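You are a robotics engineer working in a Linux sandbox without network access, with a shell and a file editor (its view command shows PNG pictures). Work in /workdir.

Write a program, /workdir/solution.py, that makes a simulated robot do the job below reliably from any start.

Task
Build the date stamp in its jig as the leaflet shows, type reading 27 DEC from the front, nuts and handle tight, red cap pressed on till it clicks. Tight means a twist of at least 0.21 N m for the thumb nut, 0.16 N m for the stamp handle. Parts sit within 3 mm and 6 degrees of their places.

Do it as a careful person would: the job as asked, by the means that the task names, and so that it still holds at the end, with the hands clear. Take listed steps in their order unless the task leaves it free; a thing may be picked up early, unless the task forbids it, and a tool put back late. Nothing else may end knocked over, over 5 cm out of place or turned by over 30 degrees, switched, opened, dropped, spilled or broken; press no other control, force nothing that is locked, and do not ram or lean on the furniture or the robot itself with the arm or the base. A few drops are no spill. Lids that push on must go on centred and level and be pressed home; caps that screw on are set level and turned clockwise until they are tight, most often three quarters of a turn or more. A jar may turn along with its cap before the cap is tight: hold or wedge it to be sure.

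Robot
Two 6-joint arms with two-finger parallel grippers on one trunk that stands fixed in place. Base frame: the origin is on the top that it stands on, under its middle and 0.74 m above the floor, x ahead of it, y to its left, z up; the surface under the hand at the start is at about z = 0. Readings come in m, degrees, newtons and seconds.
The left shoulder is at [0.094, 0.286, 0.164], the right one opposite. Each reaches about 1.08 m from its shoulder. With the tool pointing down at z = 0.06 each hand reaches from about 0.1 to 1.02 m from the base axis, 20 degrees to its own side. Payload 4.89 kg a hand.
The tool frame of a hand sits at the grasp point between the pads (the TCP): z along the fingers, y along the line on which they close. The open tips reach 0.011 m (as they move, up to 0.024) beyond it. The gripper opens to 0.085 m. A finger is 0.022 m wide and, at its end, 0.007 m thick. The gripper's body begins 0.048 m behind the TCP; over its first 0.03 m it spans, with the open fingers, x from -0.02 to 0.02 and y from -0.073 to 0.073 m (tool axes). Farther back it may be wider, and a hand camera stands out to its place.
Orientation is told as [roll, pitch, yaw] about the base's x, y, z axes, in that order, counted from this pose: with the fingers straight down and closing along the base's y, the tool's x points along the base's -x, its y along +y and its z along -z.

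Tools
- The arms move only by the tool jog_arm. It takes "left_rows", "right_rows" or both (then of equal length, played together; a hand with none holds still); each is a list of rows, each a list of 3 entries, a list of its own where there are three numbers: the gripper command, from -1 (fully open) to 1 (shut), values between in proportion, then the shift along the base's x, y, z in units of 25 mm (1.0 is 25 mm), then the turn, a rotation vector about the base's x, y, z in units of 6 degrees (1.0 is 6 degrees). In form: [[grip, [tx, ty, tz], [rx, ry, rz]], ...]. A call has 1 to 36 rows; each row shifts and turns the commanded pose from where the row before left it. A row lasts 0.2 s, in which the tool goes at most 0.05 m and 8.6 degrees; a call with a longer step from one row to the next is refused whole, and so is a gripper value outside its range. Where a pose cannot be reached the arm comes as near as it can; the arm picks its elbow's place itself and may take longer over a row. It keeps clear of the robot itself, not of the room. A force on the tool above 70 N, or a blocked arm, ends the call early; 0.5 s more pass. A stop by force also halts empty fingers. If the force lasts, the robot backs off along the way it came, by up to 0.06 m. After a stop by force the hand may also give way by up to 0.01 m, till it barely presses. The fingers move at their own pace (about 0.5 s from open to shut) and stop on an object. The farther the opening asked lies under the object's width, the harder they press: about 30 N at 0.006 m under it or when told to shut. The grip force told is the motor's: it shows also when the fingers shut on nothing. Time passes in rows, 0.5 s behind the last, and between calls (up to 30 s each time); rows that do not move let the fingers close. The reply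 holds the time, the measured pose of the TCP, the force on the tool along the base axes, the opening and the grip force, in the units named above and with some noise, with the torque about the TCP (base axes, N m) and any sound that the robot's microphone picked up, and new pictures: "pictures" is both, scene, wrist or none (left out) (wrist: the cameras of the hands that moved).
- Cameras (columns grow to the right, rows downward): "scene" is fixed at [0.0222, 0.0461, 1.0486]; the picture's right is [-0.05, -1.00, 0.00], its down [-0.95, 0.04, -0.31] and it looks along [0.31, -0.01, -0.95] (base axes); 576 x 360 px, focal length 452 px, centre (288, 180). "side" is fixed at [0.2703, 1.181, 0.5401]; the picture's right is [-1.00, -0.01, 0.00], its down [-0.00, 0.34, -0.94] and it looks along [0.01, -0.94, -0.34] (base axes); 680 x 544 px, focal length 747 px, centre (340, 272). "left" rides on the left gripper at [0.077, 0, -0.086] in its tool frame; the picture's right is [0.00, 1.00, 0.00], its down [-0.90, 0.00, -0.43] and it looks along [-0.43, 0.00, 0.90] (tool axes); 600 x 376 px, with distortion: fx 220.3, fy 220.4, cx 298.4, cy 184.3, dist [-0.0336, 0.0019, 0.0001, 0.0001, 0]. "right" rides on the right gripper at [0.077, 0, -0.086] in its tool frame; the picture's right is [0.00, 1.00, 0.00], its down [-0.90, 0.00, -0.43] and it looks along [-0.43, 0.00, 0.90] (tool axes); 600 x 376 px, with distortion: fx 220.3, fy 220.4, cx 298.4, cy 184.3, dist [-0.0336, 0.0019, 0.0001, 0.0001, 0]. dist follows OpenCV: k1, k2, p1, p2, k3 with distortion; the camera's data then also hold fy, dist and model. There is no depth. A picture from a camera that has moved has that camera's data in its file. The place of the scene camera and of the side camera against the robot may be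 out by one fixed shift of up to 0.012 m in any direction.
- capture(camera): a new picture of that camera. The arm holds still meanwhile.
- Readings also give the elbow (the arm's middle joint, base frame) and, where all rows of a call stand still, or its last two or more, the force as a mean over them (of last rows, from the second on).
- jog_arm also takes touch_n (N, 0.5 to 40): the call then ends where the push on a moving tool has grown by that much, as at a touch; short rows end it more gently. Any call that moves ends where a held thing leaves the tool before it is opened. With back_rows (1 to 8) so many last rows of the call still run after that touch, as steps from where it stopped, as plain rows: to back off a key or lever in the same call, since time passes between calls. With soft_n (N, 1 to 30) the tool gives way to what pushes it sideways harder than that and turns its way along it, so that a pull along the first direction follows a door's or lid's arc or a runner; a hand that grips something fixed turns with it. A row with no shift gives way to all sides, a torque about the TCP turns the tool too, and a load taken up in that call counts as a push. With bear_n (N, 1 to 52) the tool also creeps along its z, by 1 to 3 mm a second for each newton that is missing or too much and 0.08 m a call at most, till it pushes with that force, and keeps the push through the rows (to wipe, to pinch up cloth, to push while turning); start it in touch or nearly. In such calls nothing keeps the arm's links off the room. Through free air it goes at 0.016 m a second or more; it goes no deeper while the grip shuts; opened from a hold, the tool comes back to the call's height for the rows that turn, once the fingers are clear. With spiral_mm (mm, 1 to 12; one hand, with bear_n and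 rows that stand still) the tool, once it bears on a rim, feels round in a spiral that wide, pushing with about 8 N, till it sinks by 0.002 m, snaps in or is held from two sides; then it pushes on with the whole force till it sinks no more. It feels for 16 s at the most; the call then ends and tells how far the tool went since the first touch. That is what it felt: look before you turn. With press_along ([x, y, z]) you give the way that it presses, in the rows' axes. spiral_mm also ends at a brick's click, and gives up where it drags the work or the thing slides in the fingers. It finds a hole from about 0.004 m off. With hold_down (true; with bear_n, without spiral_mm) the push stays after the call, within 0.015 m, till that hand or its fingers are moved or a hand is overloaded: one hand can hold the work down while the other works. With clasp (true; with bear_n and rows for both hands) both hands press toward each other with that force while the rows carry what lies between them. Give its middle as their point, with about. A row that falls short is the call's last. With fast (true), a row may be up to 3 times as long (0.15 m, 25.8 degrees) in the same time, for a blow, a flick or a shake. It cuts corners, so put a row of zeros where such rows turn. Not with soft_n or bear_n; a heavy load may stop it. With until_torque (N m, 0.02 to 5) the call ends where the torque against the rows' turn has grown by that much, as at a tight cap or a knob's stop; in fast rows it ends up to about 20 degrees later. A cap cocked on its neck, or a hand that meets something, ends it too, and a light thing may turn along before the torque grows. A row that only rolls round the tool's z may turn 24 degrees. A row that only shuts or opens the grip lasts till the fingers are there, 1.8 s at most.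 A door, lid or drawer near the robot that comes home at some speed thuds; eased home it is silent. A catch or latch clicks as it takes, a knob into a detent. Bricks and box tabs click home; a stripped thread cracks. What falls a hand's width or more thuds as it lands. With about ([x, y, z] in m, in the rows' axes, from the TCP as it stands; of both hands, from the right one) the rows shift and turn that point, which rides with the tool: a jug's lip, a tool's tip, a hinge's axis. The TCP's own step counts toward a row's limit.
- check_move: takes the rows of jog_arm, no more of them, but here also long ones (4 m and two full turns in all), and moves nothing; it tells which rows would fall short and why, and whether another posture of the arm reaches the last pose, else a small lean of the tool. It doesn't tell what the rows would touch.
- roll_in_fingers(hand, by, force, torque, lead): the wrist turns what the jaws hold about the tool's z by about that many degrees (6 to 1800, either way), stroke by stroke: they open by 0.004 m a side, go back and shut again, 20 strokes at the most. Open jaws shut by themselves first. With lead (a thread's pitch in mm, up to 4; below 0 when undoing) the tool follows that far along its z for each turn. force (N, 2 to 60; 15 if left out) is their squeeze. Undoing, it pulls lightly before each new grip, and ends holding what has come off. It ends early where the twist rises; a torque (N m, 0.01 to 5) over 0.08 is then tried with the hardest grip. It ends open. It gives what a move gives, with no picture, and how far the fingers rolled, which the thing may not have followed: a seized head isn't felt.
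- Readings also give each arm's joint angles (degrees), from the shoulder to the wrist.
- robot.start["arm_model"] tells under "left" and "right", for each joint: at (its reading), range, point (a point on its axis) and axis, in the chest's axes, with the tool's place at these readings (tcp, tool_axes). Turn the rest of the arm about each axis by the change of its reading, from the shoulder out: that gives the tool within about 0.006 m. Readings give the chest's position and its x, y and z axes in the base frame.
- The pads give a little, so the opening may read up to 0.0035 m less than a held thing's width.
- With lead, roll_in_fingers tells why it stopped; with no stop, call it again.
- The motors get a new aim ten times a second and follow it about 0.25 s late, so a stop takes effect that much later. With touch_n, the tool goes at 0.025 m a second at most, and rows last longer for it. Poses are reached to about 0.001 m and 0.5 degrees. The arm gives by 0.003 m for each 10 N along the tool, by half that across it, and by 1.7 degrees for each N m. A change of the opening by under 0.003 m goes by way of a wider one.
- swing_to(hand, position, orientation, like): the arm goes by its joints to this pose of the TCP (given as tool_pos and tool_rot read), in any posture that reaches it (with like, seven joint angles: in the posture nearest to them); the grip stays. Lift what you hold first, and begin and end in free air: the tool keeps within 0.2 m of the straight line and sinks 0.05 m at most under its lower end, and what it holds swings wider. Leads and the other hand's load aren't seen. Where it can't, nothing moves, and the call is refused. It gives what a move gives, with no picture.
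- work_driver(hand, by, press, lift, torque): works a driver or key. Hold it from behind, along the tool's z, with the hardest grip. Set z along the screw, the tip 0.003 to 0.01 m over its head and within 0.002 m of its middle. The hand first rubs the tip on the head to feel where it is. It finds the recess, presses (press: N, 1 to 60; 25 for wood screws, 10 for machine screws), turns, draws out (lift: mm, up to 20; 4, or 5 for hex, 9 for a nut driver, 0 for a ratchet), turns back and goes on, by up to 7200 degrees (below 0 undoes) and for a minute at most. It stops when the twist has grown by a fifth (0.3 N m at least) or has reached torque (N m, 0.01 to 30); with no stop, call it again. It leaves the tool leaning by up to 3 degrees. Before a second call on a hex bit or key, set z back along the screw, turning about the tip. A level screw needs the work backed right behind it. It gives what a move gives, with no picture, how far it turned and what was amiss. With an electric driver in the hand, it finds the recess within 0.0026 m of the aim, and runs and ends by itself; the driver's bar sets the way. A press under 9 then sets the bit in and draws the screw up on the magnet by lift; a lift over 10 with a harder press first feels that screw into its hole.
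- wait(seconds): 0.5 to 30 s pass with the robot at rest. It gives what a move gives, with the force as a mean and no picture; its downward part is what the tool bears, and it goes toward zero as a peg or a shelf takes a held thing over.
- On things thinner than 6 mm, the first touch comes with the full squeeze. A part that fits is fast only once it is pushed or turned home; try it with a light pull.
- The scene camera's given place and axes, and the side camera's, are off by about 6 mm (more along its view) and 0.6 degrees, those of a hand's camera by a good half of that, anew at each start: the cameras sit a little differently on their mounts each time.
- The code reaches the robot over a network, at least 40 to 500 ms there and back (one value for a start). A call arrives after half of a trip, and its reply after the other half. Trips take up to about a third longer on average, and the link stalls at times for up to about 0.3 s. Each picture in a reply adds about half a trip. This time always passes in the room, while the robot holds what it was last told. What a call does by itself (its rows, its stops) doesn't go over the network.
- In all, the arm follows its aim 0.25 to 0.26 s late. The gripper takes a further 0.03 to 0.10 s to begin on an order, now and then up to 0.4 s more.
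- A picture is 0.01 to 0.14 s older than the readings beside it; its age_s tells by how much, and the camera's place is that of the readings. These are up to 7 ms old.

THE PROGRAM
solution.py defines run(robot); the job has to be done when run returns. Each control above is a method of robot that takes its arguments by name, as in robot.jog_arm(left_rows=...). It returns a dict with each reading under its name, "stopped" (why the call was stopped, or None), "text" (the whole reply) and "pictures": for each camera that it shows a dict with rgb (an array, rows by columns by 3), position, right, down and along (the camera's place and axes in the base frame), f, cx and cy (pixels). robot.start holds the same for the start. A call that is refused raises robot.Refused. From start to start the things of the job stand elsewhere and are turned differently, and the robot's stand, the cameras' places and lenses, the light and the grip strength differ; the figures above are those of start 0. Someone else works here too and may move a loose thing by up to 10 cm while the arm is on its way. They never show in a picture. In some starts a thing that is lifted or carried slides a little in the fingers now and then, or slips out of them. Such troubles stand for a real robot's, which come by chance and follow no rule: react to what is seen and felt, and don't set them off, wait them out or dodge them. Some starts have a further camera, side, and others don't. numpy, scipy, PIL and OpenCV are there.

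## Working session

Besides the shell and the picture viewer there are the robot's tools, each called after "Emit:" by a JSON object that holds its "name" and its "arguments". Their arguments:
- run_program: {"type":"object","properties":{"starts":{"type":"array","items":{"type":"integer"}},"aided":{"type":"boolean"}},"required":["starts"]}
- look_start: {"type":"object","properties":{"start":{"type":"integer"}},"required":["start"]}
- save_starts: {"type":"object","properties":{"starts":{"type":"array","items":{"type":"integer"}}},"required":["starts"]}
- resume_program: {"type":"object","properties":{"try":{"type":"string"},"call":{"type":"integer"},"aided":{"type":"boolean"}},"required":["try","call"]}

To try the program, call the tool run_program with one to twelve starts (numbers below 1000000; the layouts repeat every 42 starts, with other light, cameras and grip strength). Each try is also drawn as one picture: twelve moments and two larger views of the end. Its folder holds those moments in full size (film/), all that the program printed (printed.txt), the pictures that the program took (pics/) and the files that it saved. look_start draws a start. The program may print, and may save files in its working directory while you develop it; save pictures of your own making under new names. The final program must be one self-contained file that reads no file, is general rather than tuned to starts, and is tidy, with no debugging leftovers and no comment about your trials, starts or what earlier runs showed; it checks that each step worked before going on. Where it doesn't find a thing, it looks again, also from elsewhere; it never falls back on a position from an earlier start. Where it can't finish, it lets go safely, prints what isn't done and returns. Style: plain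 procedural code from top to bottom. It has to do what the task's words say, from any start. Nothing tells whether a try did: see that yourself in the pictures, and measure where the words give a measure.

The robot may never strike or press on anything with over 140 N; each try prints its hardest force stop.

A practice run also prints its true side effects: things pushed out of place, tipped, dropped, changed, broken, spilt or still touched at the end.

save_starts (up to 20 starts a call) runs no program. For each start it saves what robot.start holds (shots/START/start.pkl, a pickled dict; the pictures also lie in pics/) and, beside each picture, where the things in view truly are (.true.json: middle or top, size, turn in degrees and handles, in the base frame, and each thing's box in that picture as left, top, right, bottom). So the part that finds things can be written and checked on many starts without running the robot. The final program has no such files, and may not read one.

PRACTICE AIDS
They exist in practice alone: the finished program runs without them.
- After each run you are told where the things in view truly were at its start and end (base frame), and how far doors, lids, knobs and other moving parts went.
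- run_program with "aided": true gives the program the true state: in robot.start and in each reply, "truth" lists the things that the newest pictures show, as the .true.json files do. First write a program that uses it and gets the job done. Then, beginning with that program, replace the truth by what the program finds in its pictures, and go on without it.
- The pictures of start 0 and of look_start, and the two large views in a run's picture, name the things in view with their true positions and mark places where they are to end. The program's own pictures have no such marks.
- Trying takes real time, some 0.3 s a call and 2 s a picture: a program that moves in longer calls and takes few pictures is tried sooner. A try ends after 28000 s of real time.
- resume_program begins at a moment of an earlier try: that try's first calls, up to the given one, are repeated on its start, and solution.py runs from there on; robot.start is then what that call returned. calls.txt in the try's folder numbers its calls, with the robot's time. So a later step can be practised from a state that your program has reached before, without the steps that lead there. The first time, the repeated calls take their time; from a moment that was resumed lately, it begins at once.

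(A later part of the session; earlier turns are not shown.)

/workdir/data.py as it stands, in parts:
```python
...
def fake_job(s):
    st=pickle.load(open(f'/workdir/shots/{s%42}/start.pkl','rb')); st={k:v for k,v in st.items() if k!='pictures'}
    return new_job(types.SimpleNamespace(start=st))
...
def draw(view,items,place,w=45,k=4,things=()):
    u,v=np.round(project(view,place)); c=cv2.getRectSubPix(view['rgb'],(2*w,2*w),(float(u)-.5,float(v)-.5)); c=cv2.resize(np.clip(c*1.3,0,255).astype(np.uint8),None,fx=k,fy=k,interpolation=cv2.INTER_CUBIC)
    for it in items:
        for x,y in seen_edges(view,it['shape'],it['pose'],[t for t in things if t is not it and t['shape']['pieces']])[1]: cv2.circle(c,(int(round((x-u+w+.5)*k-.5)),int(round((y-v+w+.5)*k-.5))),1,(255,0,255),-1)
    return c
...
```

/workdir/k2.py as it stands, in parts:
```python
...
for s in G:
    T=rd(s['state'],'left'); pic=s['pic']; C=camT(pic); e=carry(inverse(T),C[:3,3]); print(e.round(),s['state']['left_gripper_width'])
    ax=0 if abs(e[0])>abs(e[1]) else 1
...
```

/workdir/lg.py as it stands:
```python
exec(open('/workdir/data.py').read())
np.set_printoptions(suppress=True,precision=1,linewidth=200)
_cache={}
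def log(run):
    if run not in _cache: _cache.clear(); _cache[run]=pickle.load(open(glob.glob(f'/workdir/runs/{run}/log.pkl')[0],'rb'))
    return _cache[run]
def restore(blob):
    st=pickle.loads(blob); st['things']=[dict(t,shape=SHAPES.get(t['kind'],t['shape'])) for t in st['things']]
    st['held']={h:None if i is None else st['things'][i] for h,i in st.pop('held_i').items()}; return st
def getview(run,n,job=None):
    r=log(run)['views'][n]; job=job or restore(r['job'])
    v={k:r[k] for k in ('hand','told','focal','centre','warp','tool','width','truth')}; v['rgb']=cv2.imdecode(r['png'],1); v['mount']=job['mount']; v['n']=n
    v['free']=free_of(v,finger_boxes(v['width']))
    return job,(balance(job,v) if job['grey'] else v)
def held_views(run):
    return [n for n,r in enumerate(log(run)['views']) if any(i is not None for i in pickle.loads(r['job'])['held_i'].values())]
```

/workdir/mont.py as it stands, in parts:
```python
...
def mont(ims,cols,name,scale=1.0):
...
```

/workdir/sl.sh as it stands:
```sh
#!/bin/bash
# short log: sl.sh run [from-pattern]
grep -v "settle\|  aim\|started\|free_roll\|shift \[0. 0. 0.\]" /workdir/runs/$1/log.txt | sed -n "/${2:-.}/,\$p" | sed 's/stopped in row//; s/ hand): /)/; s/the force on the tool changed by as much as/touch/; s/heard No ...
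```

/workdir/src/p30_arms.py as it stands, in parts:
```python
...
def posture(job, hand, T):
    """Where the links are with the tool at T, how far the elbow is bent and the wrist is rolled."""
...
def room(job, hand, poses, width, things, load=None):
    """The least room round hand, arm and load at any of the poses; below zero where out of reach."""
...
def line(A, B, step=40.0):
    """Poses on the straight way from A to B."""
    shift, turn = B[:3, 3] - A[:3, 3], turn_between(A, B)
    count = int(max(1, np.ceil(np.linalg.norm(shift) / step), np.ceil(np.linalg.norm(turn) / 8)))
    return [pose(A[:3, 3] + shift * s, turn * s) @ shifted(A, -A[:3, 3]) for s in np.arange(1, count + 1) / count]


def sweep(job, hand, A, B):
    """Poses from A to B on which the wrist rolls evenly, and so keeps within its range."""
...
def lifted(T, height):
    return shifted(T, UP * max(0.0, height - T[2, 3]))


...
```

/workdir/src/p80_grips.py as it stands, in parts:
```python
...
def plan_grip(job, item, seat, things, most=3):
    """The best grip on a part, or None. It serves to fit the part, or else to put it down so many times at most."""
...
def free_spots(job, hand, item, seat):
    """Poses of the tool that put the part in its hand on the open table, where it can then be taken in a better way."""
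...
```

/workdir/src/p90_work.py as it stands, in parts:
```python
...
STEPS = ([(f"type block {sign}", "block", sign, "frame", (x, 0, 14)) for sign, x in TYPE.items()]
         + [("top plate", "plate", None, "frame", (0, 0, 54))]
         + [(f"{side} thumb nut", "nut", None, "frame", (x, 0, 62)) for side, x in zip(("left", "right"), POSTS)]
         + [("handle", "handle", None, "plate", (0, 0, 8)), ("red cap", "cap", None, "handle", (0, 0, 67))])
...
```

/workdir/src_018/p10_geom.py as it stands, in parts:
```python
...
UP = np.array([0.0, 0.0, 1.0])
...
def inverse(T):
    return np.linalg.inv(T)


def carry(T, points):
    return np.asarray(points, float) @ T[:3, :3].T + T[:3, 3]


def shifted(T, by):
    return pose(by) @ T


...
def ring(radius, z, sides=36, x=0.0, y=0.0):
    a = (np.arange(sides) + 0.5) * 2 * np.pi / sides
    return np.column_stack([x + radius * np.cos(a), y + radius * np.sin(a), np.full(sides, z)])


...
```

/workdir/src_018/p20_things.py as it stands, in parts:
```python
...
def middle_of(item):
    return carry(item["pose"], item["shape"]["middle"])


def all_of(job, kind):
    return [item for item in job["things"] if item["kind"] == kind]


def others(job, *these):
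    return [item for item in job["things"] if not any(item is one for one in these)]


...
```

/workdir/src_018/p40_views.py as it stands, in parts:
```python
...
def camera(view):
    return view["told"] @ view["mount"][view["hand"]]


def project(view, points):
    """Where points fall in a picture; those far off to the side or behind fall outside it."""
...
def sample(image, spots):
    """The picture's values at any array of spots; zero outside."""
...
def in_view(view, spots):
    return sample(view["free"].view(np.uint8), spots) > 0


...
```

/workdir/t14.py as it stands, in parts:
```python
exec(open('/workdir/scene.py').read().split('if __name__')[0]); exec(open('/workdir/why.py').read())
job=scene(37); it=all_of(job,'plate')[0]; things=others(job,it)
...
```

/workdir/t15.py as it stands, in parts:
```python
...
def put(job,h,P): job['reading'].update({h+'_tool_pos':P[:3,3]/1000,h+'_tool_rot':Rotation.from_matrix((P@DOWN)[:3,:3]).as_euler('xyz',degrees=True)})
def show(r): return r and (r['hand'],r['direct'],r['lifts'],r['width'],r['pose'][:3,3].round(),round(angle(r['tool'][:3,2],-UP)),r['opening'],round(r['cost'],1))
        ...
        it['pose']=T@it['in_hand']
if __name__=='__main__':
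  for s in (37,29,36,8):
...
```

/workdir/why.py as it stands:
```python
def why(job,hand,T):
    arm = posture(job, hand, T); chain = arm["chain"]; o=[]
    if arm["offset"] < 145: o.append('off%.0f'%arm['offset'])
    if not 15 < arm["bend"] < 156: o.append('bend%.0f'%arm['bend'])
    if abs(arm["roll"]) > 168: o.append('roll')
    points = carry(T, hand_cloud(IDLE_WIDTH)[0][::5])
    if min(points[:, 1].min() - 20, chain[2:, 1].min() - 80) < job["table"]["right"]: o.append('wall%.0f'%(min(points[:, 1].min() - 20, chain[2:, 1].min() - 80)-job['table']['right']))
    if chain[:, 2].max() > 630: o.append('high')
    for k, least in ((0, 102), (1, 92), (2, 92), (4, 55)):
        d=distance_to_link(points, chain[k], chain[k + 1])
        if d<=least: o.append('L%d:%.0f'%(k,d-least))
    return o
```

```bash
cd /workdir; F='^.\{10,16\}        \(jig\|frame\|block[^7]\|nut\|plate\|case\|leaflet\|board\|handle\|cap\)'; ./sl.sh 019_start50 "install type block 7" 170 | grep -v "$F" | sed '/install type block D/,/install top plate/d' | sed '/install left thumb/,$d'; echo; ./sl.sh 019_start79 "install top plate" 170 | head -12; ./sl.sh 019_start70 "install top plate" 170 | head -12
```

```text
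[92 116s] == install type block 7
[92 116s]  plan cpu 0.7 left direct=False plain=False w24 open42 cost17.6 lean 20 roll -165 grip [-16.7   0.   23.9]
[98 128s]  sight v[25, 26] block7 at [455.5 266.1  10. ] tilt 90 s0.70 m0.58  ERR [-0.5  0.1  0. ] tilt 90 dyaw -10.7 cpu 0.7
[98 128s]  plan cpu 0.6 left direct=False plain=False w24 open42 cost17.5 lean 20 roll -164 grip [-16.7   0.   23.9]
[103 140s]  confirm block7 at [455.3 266.3  10. ] tilt 90 s0.73 m0.59  ERR [-0.7  0.3  0. ] tilt 90 dyaw -34.1
[107 146s]  grasp width 23.8 in_hand [-27.7  -0.    8.3]
[108 149s]    route left [339.4 460.1  72.3] None cpu 2.8
[108 149s]    route left [367.  454.6  72.3] None cpu 2.1
[108 149s]    route left [339.4 485.1  72.3] None cpu 2.3
[108 149s]    route left [391.1 460.   72.3] None cpu 2.1
[108 149s]    route left [367.  479.6  72.3] None cpu 2.5
[108 149s]    route left [342.  504.6  72.3] None cpu 2.1
[112 168s]    stop jog_arm {'touch_n': 4}  14 (left)touch   F [1.0, -0.1, -0.3] Tz 0.01 z 27.4  
[115 175s]  set_down [446.3 265.   63.7] cpu 17.1
[115 175s]  plan cpu 0.8 left direct=False plain=False w24 open42 cost18.0 lean 20 roll 15 grip [-16.7   0.   23.9]
[122 189s]  sight v[28, 29] block7 at [455.5 268.8   8.1] tilt 90 s0.46 m0.12  ERR [-0.5  2.8 -1.9] tilt 90 dyaw -89.5 cpu 2.1
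[122 189s]  plan cpu 2.2 left direct=False plain=False w20 open38 cost20.4 lean 20 roll 15 grip [ -0.  -19.   29.5]
[126 198s] confirm raised the block has moved
[126 198s] grasp raised the block has moved
[136 206s] search_near cpu 3 [455.5 268.8   8.1] ['block1 at [329.6 271.   26.4] tilt 0 s0.87 m0.92', 'blockE at [329.6 233.2  27.1] tilt 0 s0.87 m0.92', 'block5 at [389.
[136 206s]  plan cpu 0.1 left direct=True plain=True w24 open42 cost0.0 lean 10 roll 81 grip [ 0.   0.  47.8]
[142 215s]  sight v[34, 35] blockD at [389.3 271.4  26.5] tilt 0 s0.88 m0.92  ERR [-0.7  0.4  0.5] tilt 0 dyaw -0.1 cpu 0.2
[142 215s]  plan cpu 0.9 left direct=False plain=False w24 open42 cost18.4 lean 20 roll 15 grip [18.8 -0.  29.5]
[148 221s] sight raised the block is not where it was
[186 255s] survey cpu 15 {'left': 664, 'right': -568, 'back': 761} views 50
[186 255s]        block7 at [456.8 266.2  10. ] tilt 90 s0.68 m0.38  ERR [0.8 0.2 0. ] tilt 90 dyaw 30.2
[186 255s]  plan cpu 0.9 left direct=False plain=False w24 open42 cost17.4 lean 20 roll 15 grip [-16.7   0.   23.9]
[194 279s] sight raised the block is not where it was
[203 290s] search_near cpu 6 [456.8 266.2  10. ] ['block1 at [329.4 271.1  26. ] tilt 0 s0.88 m0.91', 'blockC at [329.5 347.2  26. ] tilt 0 s0.86 m0.92', 'blockE at [329.
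[203 290s]  plan cpu 2.5 left direct=False plain=False w20 open38 cost19.4 lean 20 roll 16 grip [ -0.  -16.9  23.8]
[209 304s] sight raised the block is not where it was
[229 325s]    route right [ 390.  -461.5  350.8] None cpu 0.0
[229 325s]    route right [ 340.  -420.5  271.6] None cpu 0.0
[241 334s] survey cpu 16 {'left': 664, 'right': -568, 'back': 761} views 67
[241 334s]        block7 at [457.1 266.5  10. ] tilt 90 s0.66 m0.46  ERR [1.1 0.5 0. ] tilt 90 dyaw 13.3
[241 334s]  plan cpu 3.7 None
[249 366s]  sight v[67, 68] block7 at [455.8 266.4  10. ] tilt 90 s0.67 m0.51  ERR [-0.2  0.4  0. ] tilt 90 dyaw 30.1 cpu 0.7
[249 366s]  plan cpu 2.8 None
[249 366s] grasp raised no hand gets at the block
[259 380s] search_near cpu 6 [455.8 266.4  10. ] ['blockE at [329.7 233.1  26.4] tilt 0 s0.85 m0.91', 'block5 at [389.7 233.1  26. ] tilt 0 s0.85 m0.89', 'block1 at [329.
[259 380s]  plan cpu 5.6 None
[265 404s]  sight v[72, 73] block7 at [455.9 266.4  10. ] tilt 90 s0.64 m0.39  ERR [-0.1  0.4  0. ] tilt 90 dyaw -23.7 cpu 0.9
[265 404s]  plan cpu 3.6 None
[265 404s] grasp raised no hand gets at the block
[286 429s]    route right [ 390.  -452.2  332.1] None cpu 0.0
[301 440s] survey cpu 16 {'left': 664, 'right': -568, 'back': 761} views 85
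[301 440s]        block7 at [456.7 266.3  10. ] tilt 90 s0.67 m0.42  ERR [0.7 0.3 0. ] tilt 90 dyaw 39.9
[301 440s]  plan cpu 0.9 left direct=False plain=False w24 open42 cost17.4 lean 20 roll 15 grip [-16.7   0.   23.9]
[309 465s]  sight v[85, 86] blockE at [456.4 266.2  10. ] tilt 90 s0.65 m0.28  ERR [0.4 0.2 0. ] tilt 90 dyaw 59.4 cpu 0.7
[309 465s]  plan cpu 0.6 left direct=False plain=False w24 open42 cost17.5 lean 20 roll 16 grip [16.7 -0.  23.9]
[313 470s]  confirm blockE at [456.6 266.4  10. ] tilt 90 s0.63 m0.26  ERR [0.6 0.4 0. ] tilt 90 dyaw 37.8
[313 470s]  grasp None
[313 470s]  plan cpu 1.0 left direct=False plain=False w24 open42 cost17.4 lean 20 roll 16 grip [-16.7   0.   23.9]
[319 476s]  sight v[88, 89] block1 at [456.5 266.3  10. ] tilt 90 s0.65 m0.32  ERR [ 0.5  0.3 -0. ] tilt 90 dyaw 54.3 cpu 0.8
[319 476s]  plan cpu 0.6 left direct=False plain=False w24 open42 cost17.5 lean 20 roll 15 grip [16.7 -0.  23.9]
[323 481s]  confirm block1 at [456.4 266.3  10. ] tilt 90 s0.64 m0.32  ERR [ 0.4  0.3 -0. ] tilt 90 dyaw 48.2
[326 486s]  grasp width 23.9 in_hand [27.6  0.   7.4]
[331 494s]    stop jog_arm {'touch_n': 4}  14 (left)touch   F [0.1, 0.0, 0.0] Tz 0.02 z 26.4  
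[334 502s]  set_down [341.6 447.3  63.7] cpu 0.2
[334 502s]  plan cpu 0.1 left direct=False plain=False w24 open42 cost9.7 lean 55 roll 19 grip [15.1 -0.  41.2]
[340 507s]  sight v[91, 92] block7 at [339.4 457.6  10. ] tilt 90 s0.71 m0.82  ERR [-0.6  0.6 -0. ] tilt 90 dyaw -70.1 cpu 0.9
[340 507s]  plan cpu 0.0 left direct=False plain=False w24 open42 cost9.5 lean 55 roll 19 grip [-15.1   0.   41.2]
[344 511s]  confirm block7 at [339.4 457.6  10. ] tilt 90 s0.74 m0.85  ERR [-0.6  0.6 -0. ] tilt 90 dyaw -88.2
[348 518s]  grasp width 24.0 in_hand [11.5  0.  42.3]
[353 525s]    stop jog_arm {'touch_n': 4}  12 (left)touch   F [-0.1, 0.7, 0.1] Tz -0.02 z 42.7  
[356 532s]  set_down [373.  437.4  75.8] cpu 0.1
[356 532s]  plan cpu 0.0 left direct=True plain=True w24 open42 cost-0.2 lean 0 roll 114 grip [ 0.   0.  47.8]
[362 536s]  sight v[94, 95] block7 at [338.8 457.3  20. ] tilt 0 s0.73 m0.91  ERR [-1.2  0.3  0. ] tilt 0 dyaw 0.2 cpu 0.3
[362 536s]  plan cpu 0.0 left direct=True plain=True w24 open42 cost-0.3 lean 0 roll 114 grip [ 0.   0.  47.8]
[366 540s]  confirm block7 at [338.8 457.4  20. ] tilt 0 s0.73 m0.93  ERR [-1.2  0.4  0. ] tilt 0 dyaw 0.2
[369 544s]  grasp width 23.9 in_hand [ 0.7  0.  49.9]
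[379 561s]    stop jog_arm {'touch_n': 8}  14 (left)touch   F [-0.5, 0.0, -0.8] Tz 0.03 z 63.8  
[379 565s]  lower_onto True
[388 572s]  sits_right v[99, 100] True [0.9 0.4 0.2]  ERR [-0.6 -0.3  0. ] tilt 0 dyaw 0.2
[388 572s] ==== step type block D real 697 cpu 148
[500 704s]  plan cpu 1.1 right direct=False plain=False w6 open24 cost5.8 lean 5 roll -49 grip [ 0.   0.  33.5]
[508 713s]  sight v[124, 125] plate at [ 256.5 -265.8   10.5] tilt 0 s0.79  ERR [-0.5  0.2 -0.5] tilt 0 dyaw 0.4 cpu 0.9
[508 713s]  plan cpu 0.5 left direct=False plain=False w6 open24 cost7.6 lean 0 roll 21 grip [ 0.   0.  33.5]
[514 723s]  confirm plate at [ 256.5 -265.8   10.5] tilt 0 s0.74  ERR [-0.5  0.2 -0.5] tilt 0 dyaw 0.4
[518 730s]  grasp width 7.8 in_hand [-0.3  0.  34.5]
[523 735s]    stop jog_arm {'touch_n': 4}  14 (left)touch   F [0.1, -0.4, 0.3] Tz 0.02 z 34.5  
[526 742s]  set_down [ 213.8 -167.6   54.1] cpu 0.4
[526 742s]  plan cpu 0.2 left direct=True plain=True w28 open46 cost1.6 lean 1 roll -28 grip [ 0.   0.  25.1]
[532 749s]  sight v[127, 128] plate at [ 212.8 -168.9   10.5] tilt 0 s0.83  ERR [-1.2  0.1 -0.5] tilt 0 dyaw -0.4 cpu 0.5
[532 749s]  plan cpu 0.2 left direct=True plain=True w28 open46 cost1.6 lean 0 roll -28 grip [ 0.   0.  25.1]
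[536 753s]  confirm plate at [ 213.  -169.    10.5] tilt 0 s0.82  ERR [-1.   0.  -0.5] tilt 0 dyaw -0.4
[540 760s]  grasp width 28.1 in_hand [ 0.9  0.  25.8]
[543 762s]    stop jog_arm {}  11 (left)the held thing left the tool; the commanded  heard thud F [-0.3, -0.4, -0.3] Tz -0.03 z 135.3  
[543 765s] lower_onto raised the plate slipped out of the fingers
[554 775s] search_near cpu 10 [356.9  40.1 120. ] ['plate at [353.1  45.8  68.4] tilt 16 s0.55']
[554 775s]  plan cpu 0.1 left direct=True plain=True w28 open46 cost0.1 lean 16 roll 131 grip [ 0.   0.  25.1]
[560 790s]  sight v[133, 134] plate at [345.7  39.   75.1] tilt 15 s0.51  ERR [ 70.7 121.   64.1] tilt 0 dyaw -1.0 cpu 0.6
[560 790s]  plan cpu 0.1 left direct=True plain=True w28 open46 cost-0.2 lean 15 roll 121 grip [ 0.   0.  25.1]
[564 794s] confirm raised the plate has moved
[564 794s] grasp raised the plate has moved
[584 812s]    route right [ 390.  -409.7  350.5] None cpu 0.0
[599 824s] survey cpu 10 {'left': 664, 'right': -568, 'back': 762} views 147
[599 824s]        block7 at [358.8  75.4  34. ] tilt 0 s0.73 m0.93  ERR [-0.2  0.4  0. ] tilt 0 dyaw 0.4
[599 824s]  plan cpu 0.1 right direct=True plain=True w28 open44 cost0.7 lean 0 roll -129 grip [ 0.   0.  25.1]
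[605 838s]  sight v[147, 148] plate at [274.7 -81.6  10.5] tilt 3 s0.80  ERR [-0.3  0.4 -0.5] tilt 0 dyaw -0.4 cpu 0.4
[605 838s]  plan cpu 0.2 right direct=True plain=True w28 open46 cost1.4 lean 3 roll 49 grip [ 0.   0.  26.2]
[609 843s]  confirm plate at [274.9 -82.1  10.5] tilt 0 s0.78  ERR [-0.1 -0.1 -0.5] tilt 0 dyaw -0.3
[612 848s]  grasp width 27.6 in_hand [-0.2  0.  26.7]
[625 863s]    stop jog_arm {'touch_n': 8}  15 (right)touch  F [0.1, -0.6, -0.5] Tz -0.01 z 80.6  
[625 867s]  lower_onto True
[634 874s]  sits_right v[152, 153] True [1.6 0.4 0.1]  ERR [-0.4  0.  -0.5] tilt 0 dyaw 0.1
[634 874s] ==== step left thumb nut real 1072 cpu 180

[339 393s] == install top plate
[339 393s]  plan cpu 2.2 right direct=False plain=False w28 open40 cost23.6 lean 24 roll -147 grip [89.6 -0.  26.7]
[347 405s]  sight v[64, 65] plate at [ 123.7 -269.5   10.8] tilt 6 s0.74  ERR [ 0.7  0.5 -0.2] tilt 0 dyaw -0.3 cpu 0.5
[347 405s]  plan cpu 1.4 None
[347 405s] grasp raised no hand gets at the plate
[356 416s] search_near cpu 3 [ 123.7 -269.5   10.8] ['plate at [ 123.5 -269.7   10.3] tilt 7 s0.78']
[356 416s]  plan cpu 1.7 None
[362 428s]  sight v[69, 70] plate at [ 123.7 -269.6   10.9] tilt 4 s0.77  ERR [ 0.7  0.4 -0.1] tilt 0 dyaw -0.2 cpu 0.5
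[362 428s]  plan cpu 1.1 None
[362 428s] grasp raised no hand gets at the plate
[379 441s]    route left [435.  259.6 328.2] None cpu 0.0
[381 444s]    route right [ 390.  -411.9  348.4] None cpu 0.0
[270 347s] == install top plate
[270 347s]  plan cpu 1.4 right direct=False plain=False w6 open24 cost5.8 lean 4 roll -36 grip [ 0.   0.  33.5]
[278 358s]  sight v[61, 62] plate at [286.7 -17.7  10.2] tilt 8 s0.73  ERR [-0.3  0.3 -0.8] tilt 0 dyaw 0.3 cpu 0.5
[278 358s]  plan cpu 0.8 right direct=False plain=False w6 open24 cost5.9 lean 8 roll -39 grip [ 0.   0.  33.5]
[282 363s]  confirm plate at [286.8 -17.7  10.5] tilt 3 s0.64  ERR [-0.2  0.3 -0.5] tilt 0 dyaw 0.3
[286 370s]  grasp width 7.8 in_hand [-0.1  0.  33.5]
[291 376s]    stop jog_arm {'touch_n': 4}  14 (right)touch  F [0.3, 1.2, 0.3] Tz -0.03 z 34.1  
[294 383s]  set_down [315.1 -26.7  53.3] cpu 1.0
[294 383s]  plan cpu 0.2 right direct=True plain=True w28 open46 cost1.3 lean 0 roll 52 grip [-20.    0.   25.1]
[300 392s]  sight v[64, 65] plate at [314.6 -26.1  10.5] tilt 0 s0.84  ERR [-0.4  0.9 -0.5] tilt 0 dyaw -0.1 cpu 0.5
[300 392s]  plan cpu 0.2 right direct=True plain=True w28 open46 cost1.3 lean 0 roll -129 grip [-20.    0.   25.1]
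[304 402s] confirm raised the plate has moved
```

```bash
cd /workdir; ./sl.sh 019_start70 "install top plate" 170 | sed -n '12,18p'; cat > t16.py <<'E'
exec(open('/workdir/lg.py').read())
# run kind w k views...  : overlay of the job's item right after the views
run,kind,w,k=sys.argv[1],sys.argv[2],int(sys.argv[3]),int(sys.argv[4]); ims=[]
for n in map(int,sys.argv[5:]):
    L=log(run); job,v=getview(run,n); later=restore(L['views'][min(n+2,len(L['views'])-1)]['job'])
    P=carry(v['tool'],(25,0,100)); it=min([t for t in later['things'] if t['kind']==kind] or [t for t in job['things'] if t['kind']==kind],key=lambda t:np.linalg.norm(middle_of(t)-P))
    ims+=[draw(v,[],middle_of(it),w,k),draw(v,[it],middle_of(it),w,k)]
mont(ims,min(len(ims),1440//(2*w*k)),'a.png')
E
python3 t16.py 019_start70 handle 60 3 136 137 159 160 184 185
```

```text
[304 402s] confirm raised the plate has moved
[304 402s] grasp raised the plate has moved
[313 410s] search_near cpu 2 [314.6 -26.1  10.5] ['plate at [277.3 -79.2  11.1] tilt 0 s0.87']
[313 410s]  plan cpu 0.7 right direct=False plain=False w6 open24 cost5.7 lean 0 roll -35 grip [ 0.   0.  33.5]
[319 418s]  sight v[70, 71] plate at [277.1 -78.7  10.6] tilt 4 s0.78  ERR [-0.9  0.3 -0.4] tilt 0 dyaw 0.0 cpu 0.5
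[319 418s]  plan cpu 0.5 right direct=False plain=False w6 open24 cost5.7 lean 4 roll -37 grip [ 0.   0.  33.5]
[323 423s]  confirm plate at [277.4 -79.   11. ] tilt 0 s0.69  ERR [-0.6 -0.  -0. ] tilt 0 dyaw 0.2
```

View /workdir/v/a.png

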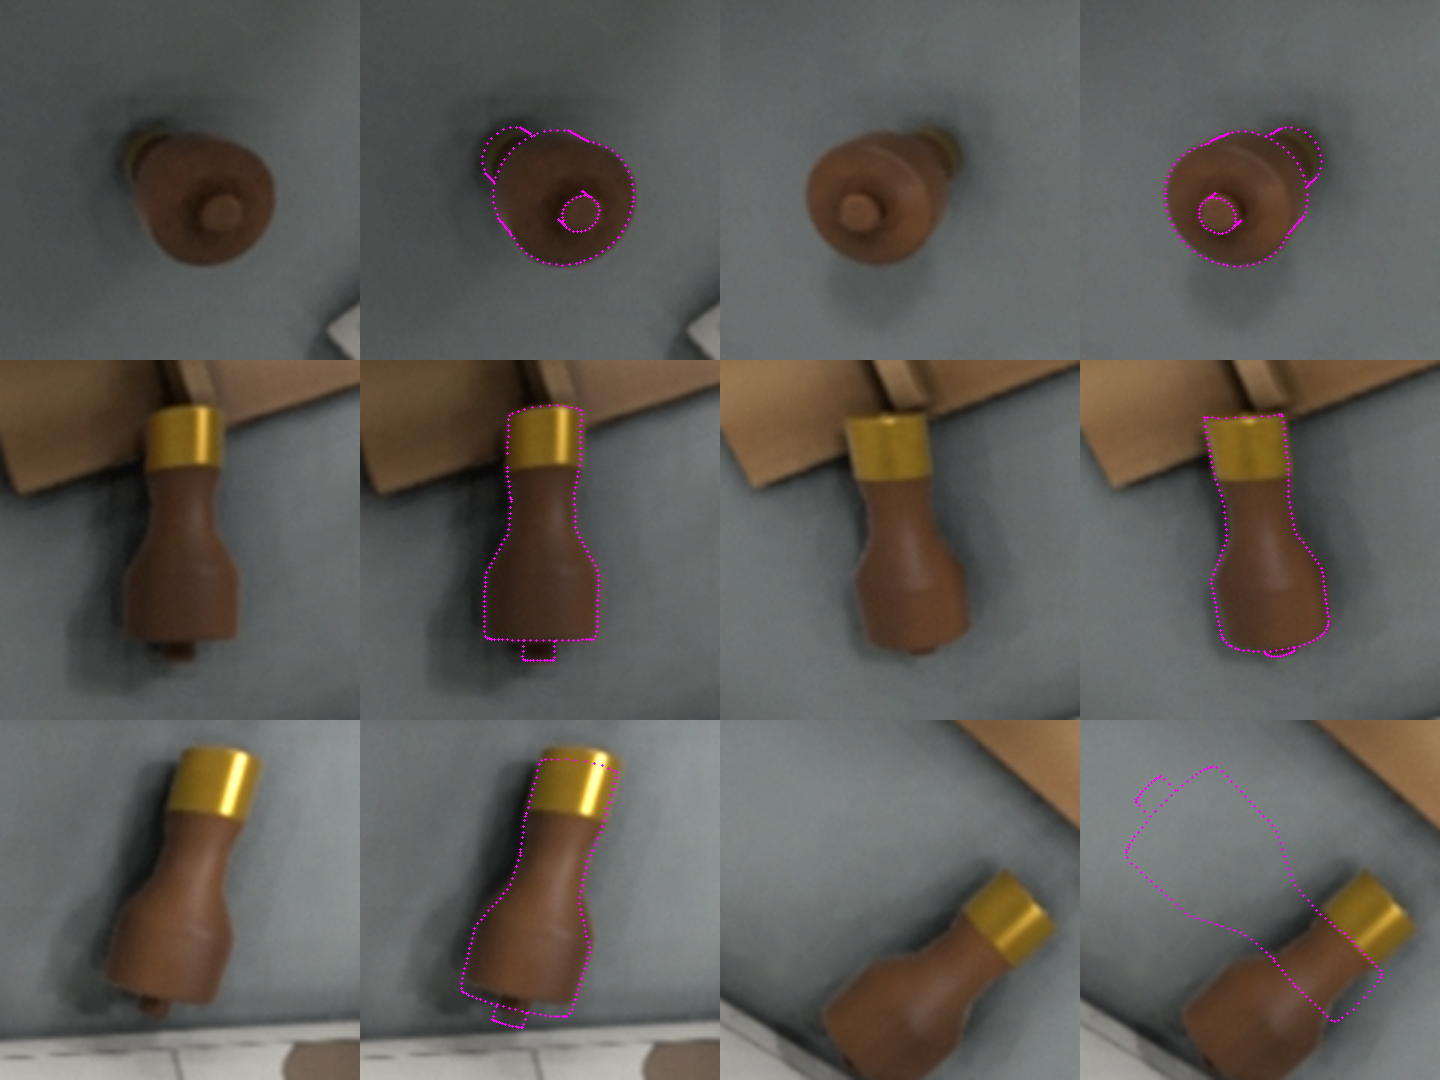

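```bash
cd /workdir; cat > t17.py <<'E'
exec(open('/workdir/lg.py').read())
for run in sorted(os.path.basename(p) for p in glob.glob('/workdir/runs/01[789]_*')):
    L=log(run); job=restore(L['states'][0][2]); out={k:[] for k in('brown','wood')}
    H=all_of(job,'handle'); B=all_of(job,'board')
    if not H or not B: print(run,'missing'); continue
    for n,r in enumerate(L['views'][:18]):
        _,v=getview(run,n,job)
        eye=camera(v)[:3,3]
        P=carry(H[0]['pose'],np.vstack([ring(11,66,12),ring(3,55,4)])); s=project(v,P); 
        if np.linalg.norm(eye-P[0])<480: out['brown'].append(sample(v['tint'],s[in_view(v,s)]))
        P=carry(B[0]['pose'],np.array([[x,y,8] for x in(-105,-80,0,80,105) for y in(0,50)])); s=project(v,P); out['wood'].append(sample(v['tint'],s[in_view(v,s)]))
    print(run,*[(k,np.percentile(np.vstack(o),(10,50,90),axis=0).T.round(2).tolist()) for k,o in out.items()],'%.2f'%H[0]['support'])
E
python3 t17.py | sed 's/0000*[0-9]*\([],]\)/\1/g; s/9999[0-9]*//g'
```

```text
017_start0 ('brown', [[0.35, 0.41, 0.45], [0.23, 0.34, 0.41]]) ('wood', [[0.27, 0.31, 0.34], [0.31, 0.37, 0.4]]) 0.57
017_start1 ('brown', [[0.31, 0.41, 0.46], [0.17, 0.33, 0.41]]) ('wood', [[0.26, 0.31, 0.35], [0.31, 0.38, 0.41]]) 0.62
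017_start26 ('brown', [[0.34, 0.41, 0.45], [0.22, 0.33, 0.42]]) ('wood', [[0.28, 0.31, 0.35], [0.34, 0.38, 0.42]]) 0.59
017_start3 ('brown', [[0.33, 0.4, 0.44], [0.2, 0.32, 0.38]]) ('wood', [[0.26, 0.3, 0.35], [0.32, 0.37, 0.4]]) 0.58
018_start44 ('brown', [[0.39, 0.44, 0.46], [0.34, 0.4, 0.47]]) ('wood', [[0.25, 0.3, 0.35], [0.33, 0.38, 0.42]]) 0.58
018_start46 ('brown', [[0.3, 0.43, 0.47], [0.19, 0.37, 0.46]]) ('wood', [[0.25, 0.3, 0.35], [0.26, 0.36, 0.42]]) 0.61
018_start62 ('brown', [[0.33, 0.42, 0.44], [0.23, 0.33, 0.4]]) ('wood', [[0.26, 0.29, 0.33], [0.28, 0.36, 0.39]]) 0.59
018_start69 ('brown', [[0.35, 0.41, 0.45], [0.24, 0.34, 0.42]]) ('wood', [[0.27, 0.3, 0.34], [0.32, 0.37, 0.41]]) 0.56
018_start75 ('brown', [[0.33, 0.41, 0.44], [0.19, 0.32, 0.37]]) ('wood', [[0.27, 0.31, 0.35], [0.31, 0.37, 0.4]]) 0.57
018_start77 ('brown', [[0.37, 0.42, 0.45], [0.27, 0.35, 0.41]]) ('wood', [[0.28, 0.31, 0.35], [0.34, 0.37, 0.41]]) 0.64
018_start79 ('brown', [[0.32, 0.42, 0.47], [0.18, 0.34, 0.45]]) ('wood', [[0.27, 0.31, 0.35], [0.3, 0.38, 0.42]]) 0.61
018_start80 ('brown', [[0.37, 0.43, 0.45], [0.27, 0.38, 0.44]]) ('wood', [[0.27, 0.31, 0.35], [0.31, 0.37, 0.4]]) 0.61
019_start44 ('brown', [[0.39, 0.44, 0.46], [0.33, 0.4, 0.46]]) ('wood', [[0.25, 0.3, 0.34], [0.33, 0.38, 0.42]]) 0.57
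019_start50 ('brown', [[0.34, 0.4, 0.44], [0.2, 0.31, 0.38]]) ('wood', [[0.29, 0.32, 0.36], [0.34, 0.38, 0.64]]) 0.60
019_start69 ('brown', [[0.35, 0.41, 0.45], [0.24, 0.34, 0.41]]) ('wood', [[0.27, 0.3, 0.34], [0.33, 0.37, 0.41]]) 0.57
019_start70 ('brown', [[0.39, 0.44, 0.47], [0.29, 0.39, 0.44]]) ('wood', [[0.28, 0.3, 0.35], [0.33, 0.37, 0.41]]) 0.58
019_start71 ('brown', [[0.34, 0.41, 0.44], [0.23, 0.33, 0.38]]) ('wood', [[0.26, 0.3, 0.34], [0.33, 0.38, 0.41]]) 0.57
019_start77 ('brown', [[0.37, 0.42, 0.45], [0.28, 0.35, 0.42]]) ('wood', [[0.28, 0.3, 0.35], [0.34, 0.37, 0.41]]) 0.64
019_start79 ('brown', [[0.32, 0.42, 0.47], [0.17, 0.35, 0.45]]) ('wood', [[0.28, 0.31, 0.35], [0.3, 0.37, 0.41]]) 0.61
019_start80 ('brown', [[0.36, 0.43, 0.45], [0.26, 0.38, 0.43]]) ('wood', [[0.27, 0.31, 0.35], [0.31, 0.37, 0.4]]) 0.61
```

```bash
cd /workdir; python3 - <<'E'
import glob,re,numpy as np,collections
D=collections.defaultdict(list)
for f in glob.glob('runs/01[789]_*/log.txt'):
    for l in open(f):
        m=re.search(r'(sight v\S+ \S+|confirm|      ) *(block|plate|nut|cap|handle)\S* at \[(.*?)\] tilt (\d+) s([\d.]+).*ERR \[(.*?)\]',l)
        if m:
            e=np.linalg.norm([float(x) for x in m[6].split()]); w=m[1].split()[0] if m[1].strip() else 'survey'
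            D[(m[2],w,'lying' if int(m[4])>60 else '', 'ok' if e<4 else 'BAD')].append(float(m[5]))
for k in sorted(D): print(k,len(D[k]),np.percentile(D[k],(0,5,50,100)).round(2))
E
```

```text
('block', 'confirm', '', 'ok') 120 [0.6  0.65 0.73 0.87]
('block', 'confirm', 'lying', 'ok') 10 [0.6  0.6  0.64 0.75]
('block', 'sight', '', 'ok') 135 [0.57 0.64 0.72 0.88]
('block', 'sight', 'lying', 'ok') 41 [0.46 0.49 0.63 0.74]
('block', 'survey', '', 'BAD') 1 [0.66 0.66 0.66 0.66]
('block', 'survey', '', 'ok') 422 [0.6  0.68 0.77 0.89]
('block', 'survey', 'lying', 'BAD') 1 [0.49 0.49 0.49 0.49]
('block', 'survey', 'lying', 'ok') 8 [0.5  0.52 0.68 0.73]
('cap', 'confirm', '', 'ok') 21 [0.7  0.76 0.86 0.9 ]
('cap', 'sight', '', 'ok') 36 [0.67 0.73 0.83 0.88]
('cap', 'sight', 'lying', 'ok') 1 [0.8 0.8 0.8 0.8]
('cap', 'survey', '', 'ok') 51 [0.76 0.76 0.84 0.94]
('cap', 'survey', 'lying', 'ok') 1 [0.63 0.63 0.63 0.63]
('handle', 'confirm', '', 'ok') 24 [0.49 0.49 0.57 0.65]
('handle', 'confirm', 'lying', 'ok') 5 [0.53 0.53 0.54 0.56]
('handle', 'sight', '', 'ok') 24 [0.48 0.49 0.56 0.65]
('handle', 'sight', 'lying', 'BAD') 1 [0.47 0.47 0.47 0.47]
('handle', 'sight', 'lying', 'ok') 4 [0.52 0.52 0.53 0.59]
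('handle', 'survey', '', 'ok') 41 [0.52 0.52 0.59 0.65]
('handle', 'survey', 'lying', 'BAD') 11 [0.46 0.46 0.49 0.51]
('handle', 'survey', 'lying', 'ok') 1 [0.55 0.55 0.55 0.55]
('nut', 'confirm', '', 'BAD') 2 [0.54 0.55 0.64 0.74]
('nut', 'confirm', '', 'ok') 95 [0.66 0.72 0.75 0.81]
('nut', 'sight', '', 'BAD') 2 [0.52 0.53 0.65 0.78]
('nut', 'sight', '', 'ok') 95 [0.67 0.71 0.74 0.81]
('nut', 'survey', '', 'ok') 107 [0.71 0.72 0.76 0.86]
('nut', 'survey', 'lying', 'BAD') 1 [0.62 0.62 0.62 0.62]
('plate', 'confirm', '', 'ok') 36 [0.64 0.68 0.74 0.82]
('plate', 'sight', '', 'BAD') 1 [0.51 0.51 0.51 0.51]
('plate', 'sight', '', 'ok') 54 [0.58 0.68 0.75 0.84]
('plate', 'survey', '', 'BAD') 22 [0.51 0.53 0.58 0.75]
('plate', 'survey', '', 'ok') 54 [0.53 0.54 0.77 0.87]
```

```bash
cd /workdir; cat > t18.py <<'E'
exec(open('/workdir/t15.py').read().split('if __name__==')[0]); exec(open('/workdir/why.py').read())
L=log('019_start50'); job=restore(L['views'][27]['job']); job.update({k:v for k,v in fake_job(0).items() if k in('parked','robot')})
seat=dict(zip(("name", "kind", "sign", "on", "place"), STEPS[1])); seat['base']=all_of(job,'frame')[0]
it=min(all_of(job,'block'),key=lambda t:np.linalg.norm(middle_of(t)-(456,266,10)))
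r=plan_grip(job,it,seat,others(job,it)); print(show(r),posture(job,'left',r['tool'])['roll'])
it.update(width=r['width'],grip=r['pose'],found=it['pose'],in_hand=inverse(r['pose'])); S=shifted(r['tool'],35*UP); put(job,'left',S); job['held']['left']=it; job['reading']['left_gripper_width']=.024
T=shifted(next(free_spots(job,'left',it,seat)),45*UP); print(T[:3,3],posture(job,'left',T)['roll'])
for h in (115,200):
  C=[S,lifted(S,h),lifted(T,h),T]
  for A,B in zip(C,C[1:]):
    leg=sweep(job,'left',A,B); bt=[P for Q, R in zip([A] + leg, leg) for P in line(Q, R, 20)]
    print([(round(posture(job,'left',P)['roll']),why(job,'left',P),round(room(job,'left',[P],24,others(job,it)),0)) for P in bt])
E
python3 t18.py | sed 's/np.float64//g'
```

```text
('left', False, True, 24, array([-17.,   0.,  24.]), 20, 42, (17.4)) -164.493894925539
[339.3 460.8  71.7] -99.07042347481259
[(-164, [], (4.0)), (-164, [], (9.0)), (-164, [], (15.0)), (-164, [], (17.0))]
[(-159, [], (28.0)), (-154, [], (28.0)), (-148, [], (28.0)), (-143, [], (28.0)), (-137, [], (28.0)), (-132, [], (28.0)), (-126, [], (28.0)), (-121, [], (28.0)), (-115, [], (28.0)), (-110, [], (28.0)), (-105, [], (28.0)), (-99, [], (28.0))]
[(-99, [], (28.0)), (-99, [], (28.0)), (-99, [], (28.0)), (-99, [], (28.0))]
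[(-164, [], (4.0)), (-164, [], (13.0)), (-164, [], (16.0)), (-164, [], (26.0)), (-164, [], (28.0)), (-164, [], (28.0)), (-164, [], (28.0)), (-164, [], (28.0))]
[(-159, [], (28.0)), (-154, [], (28.0)), (-148, [], (28.0)), (-143, [], (28.0)), (-137, [], (28.0)), (-132, [], (28.0)), (-126, [], (28.0)), (-121, [], (28.0)), (-115, [], (28.0)), (-110, [], (28.0)), (-105, [], (28.0)), (-99, [], (28.0))]
[(-99, [], (28.0)), (-99, [], (28.0)), (-99, [], (28.0)), (-99, [], (28.0)), (-99, [], (28.0)), (-99, [], (28.0)), (-99, [], (28.0)), (-99, [], (28.0))]
```

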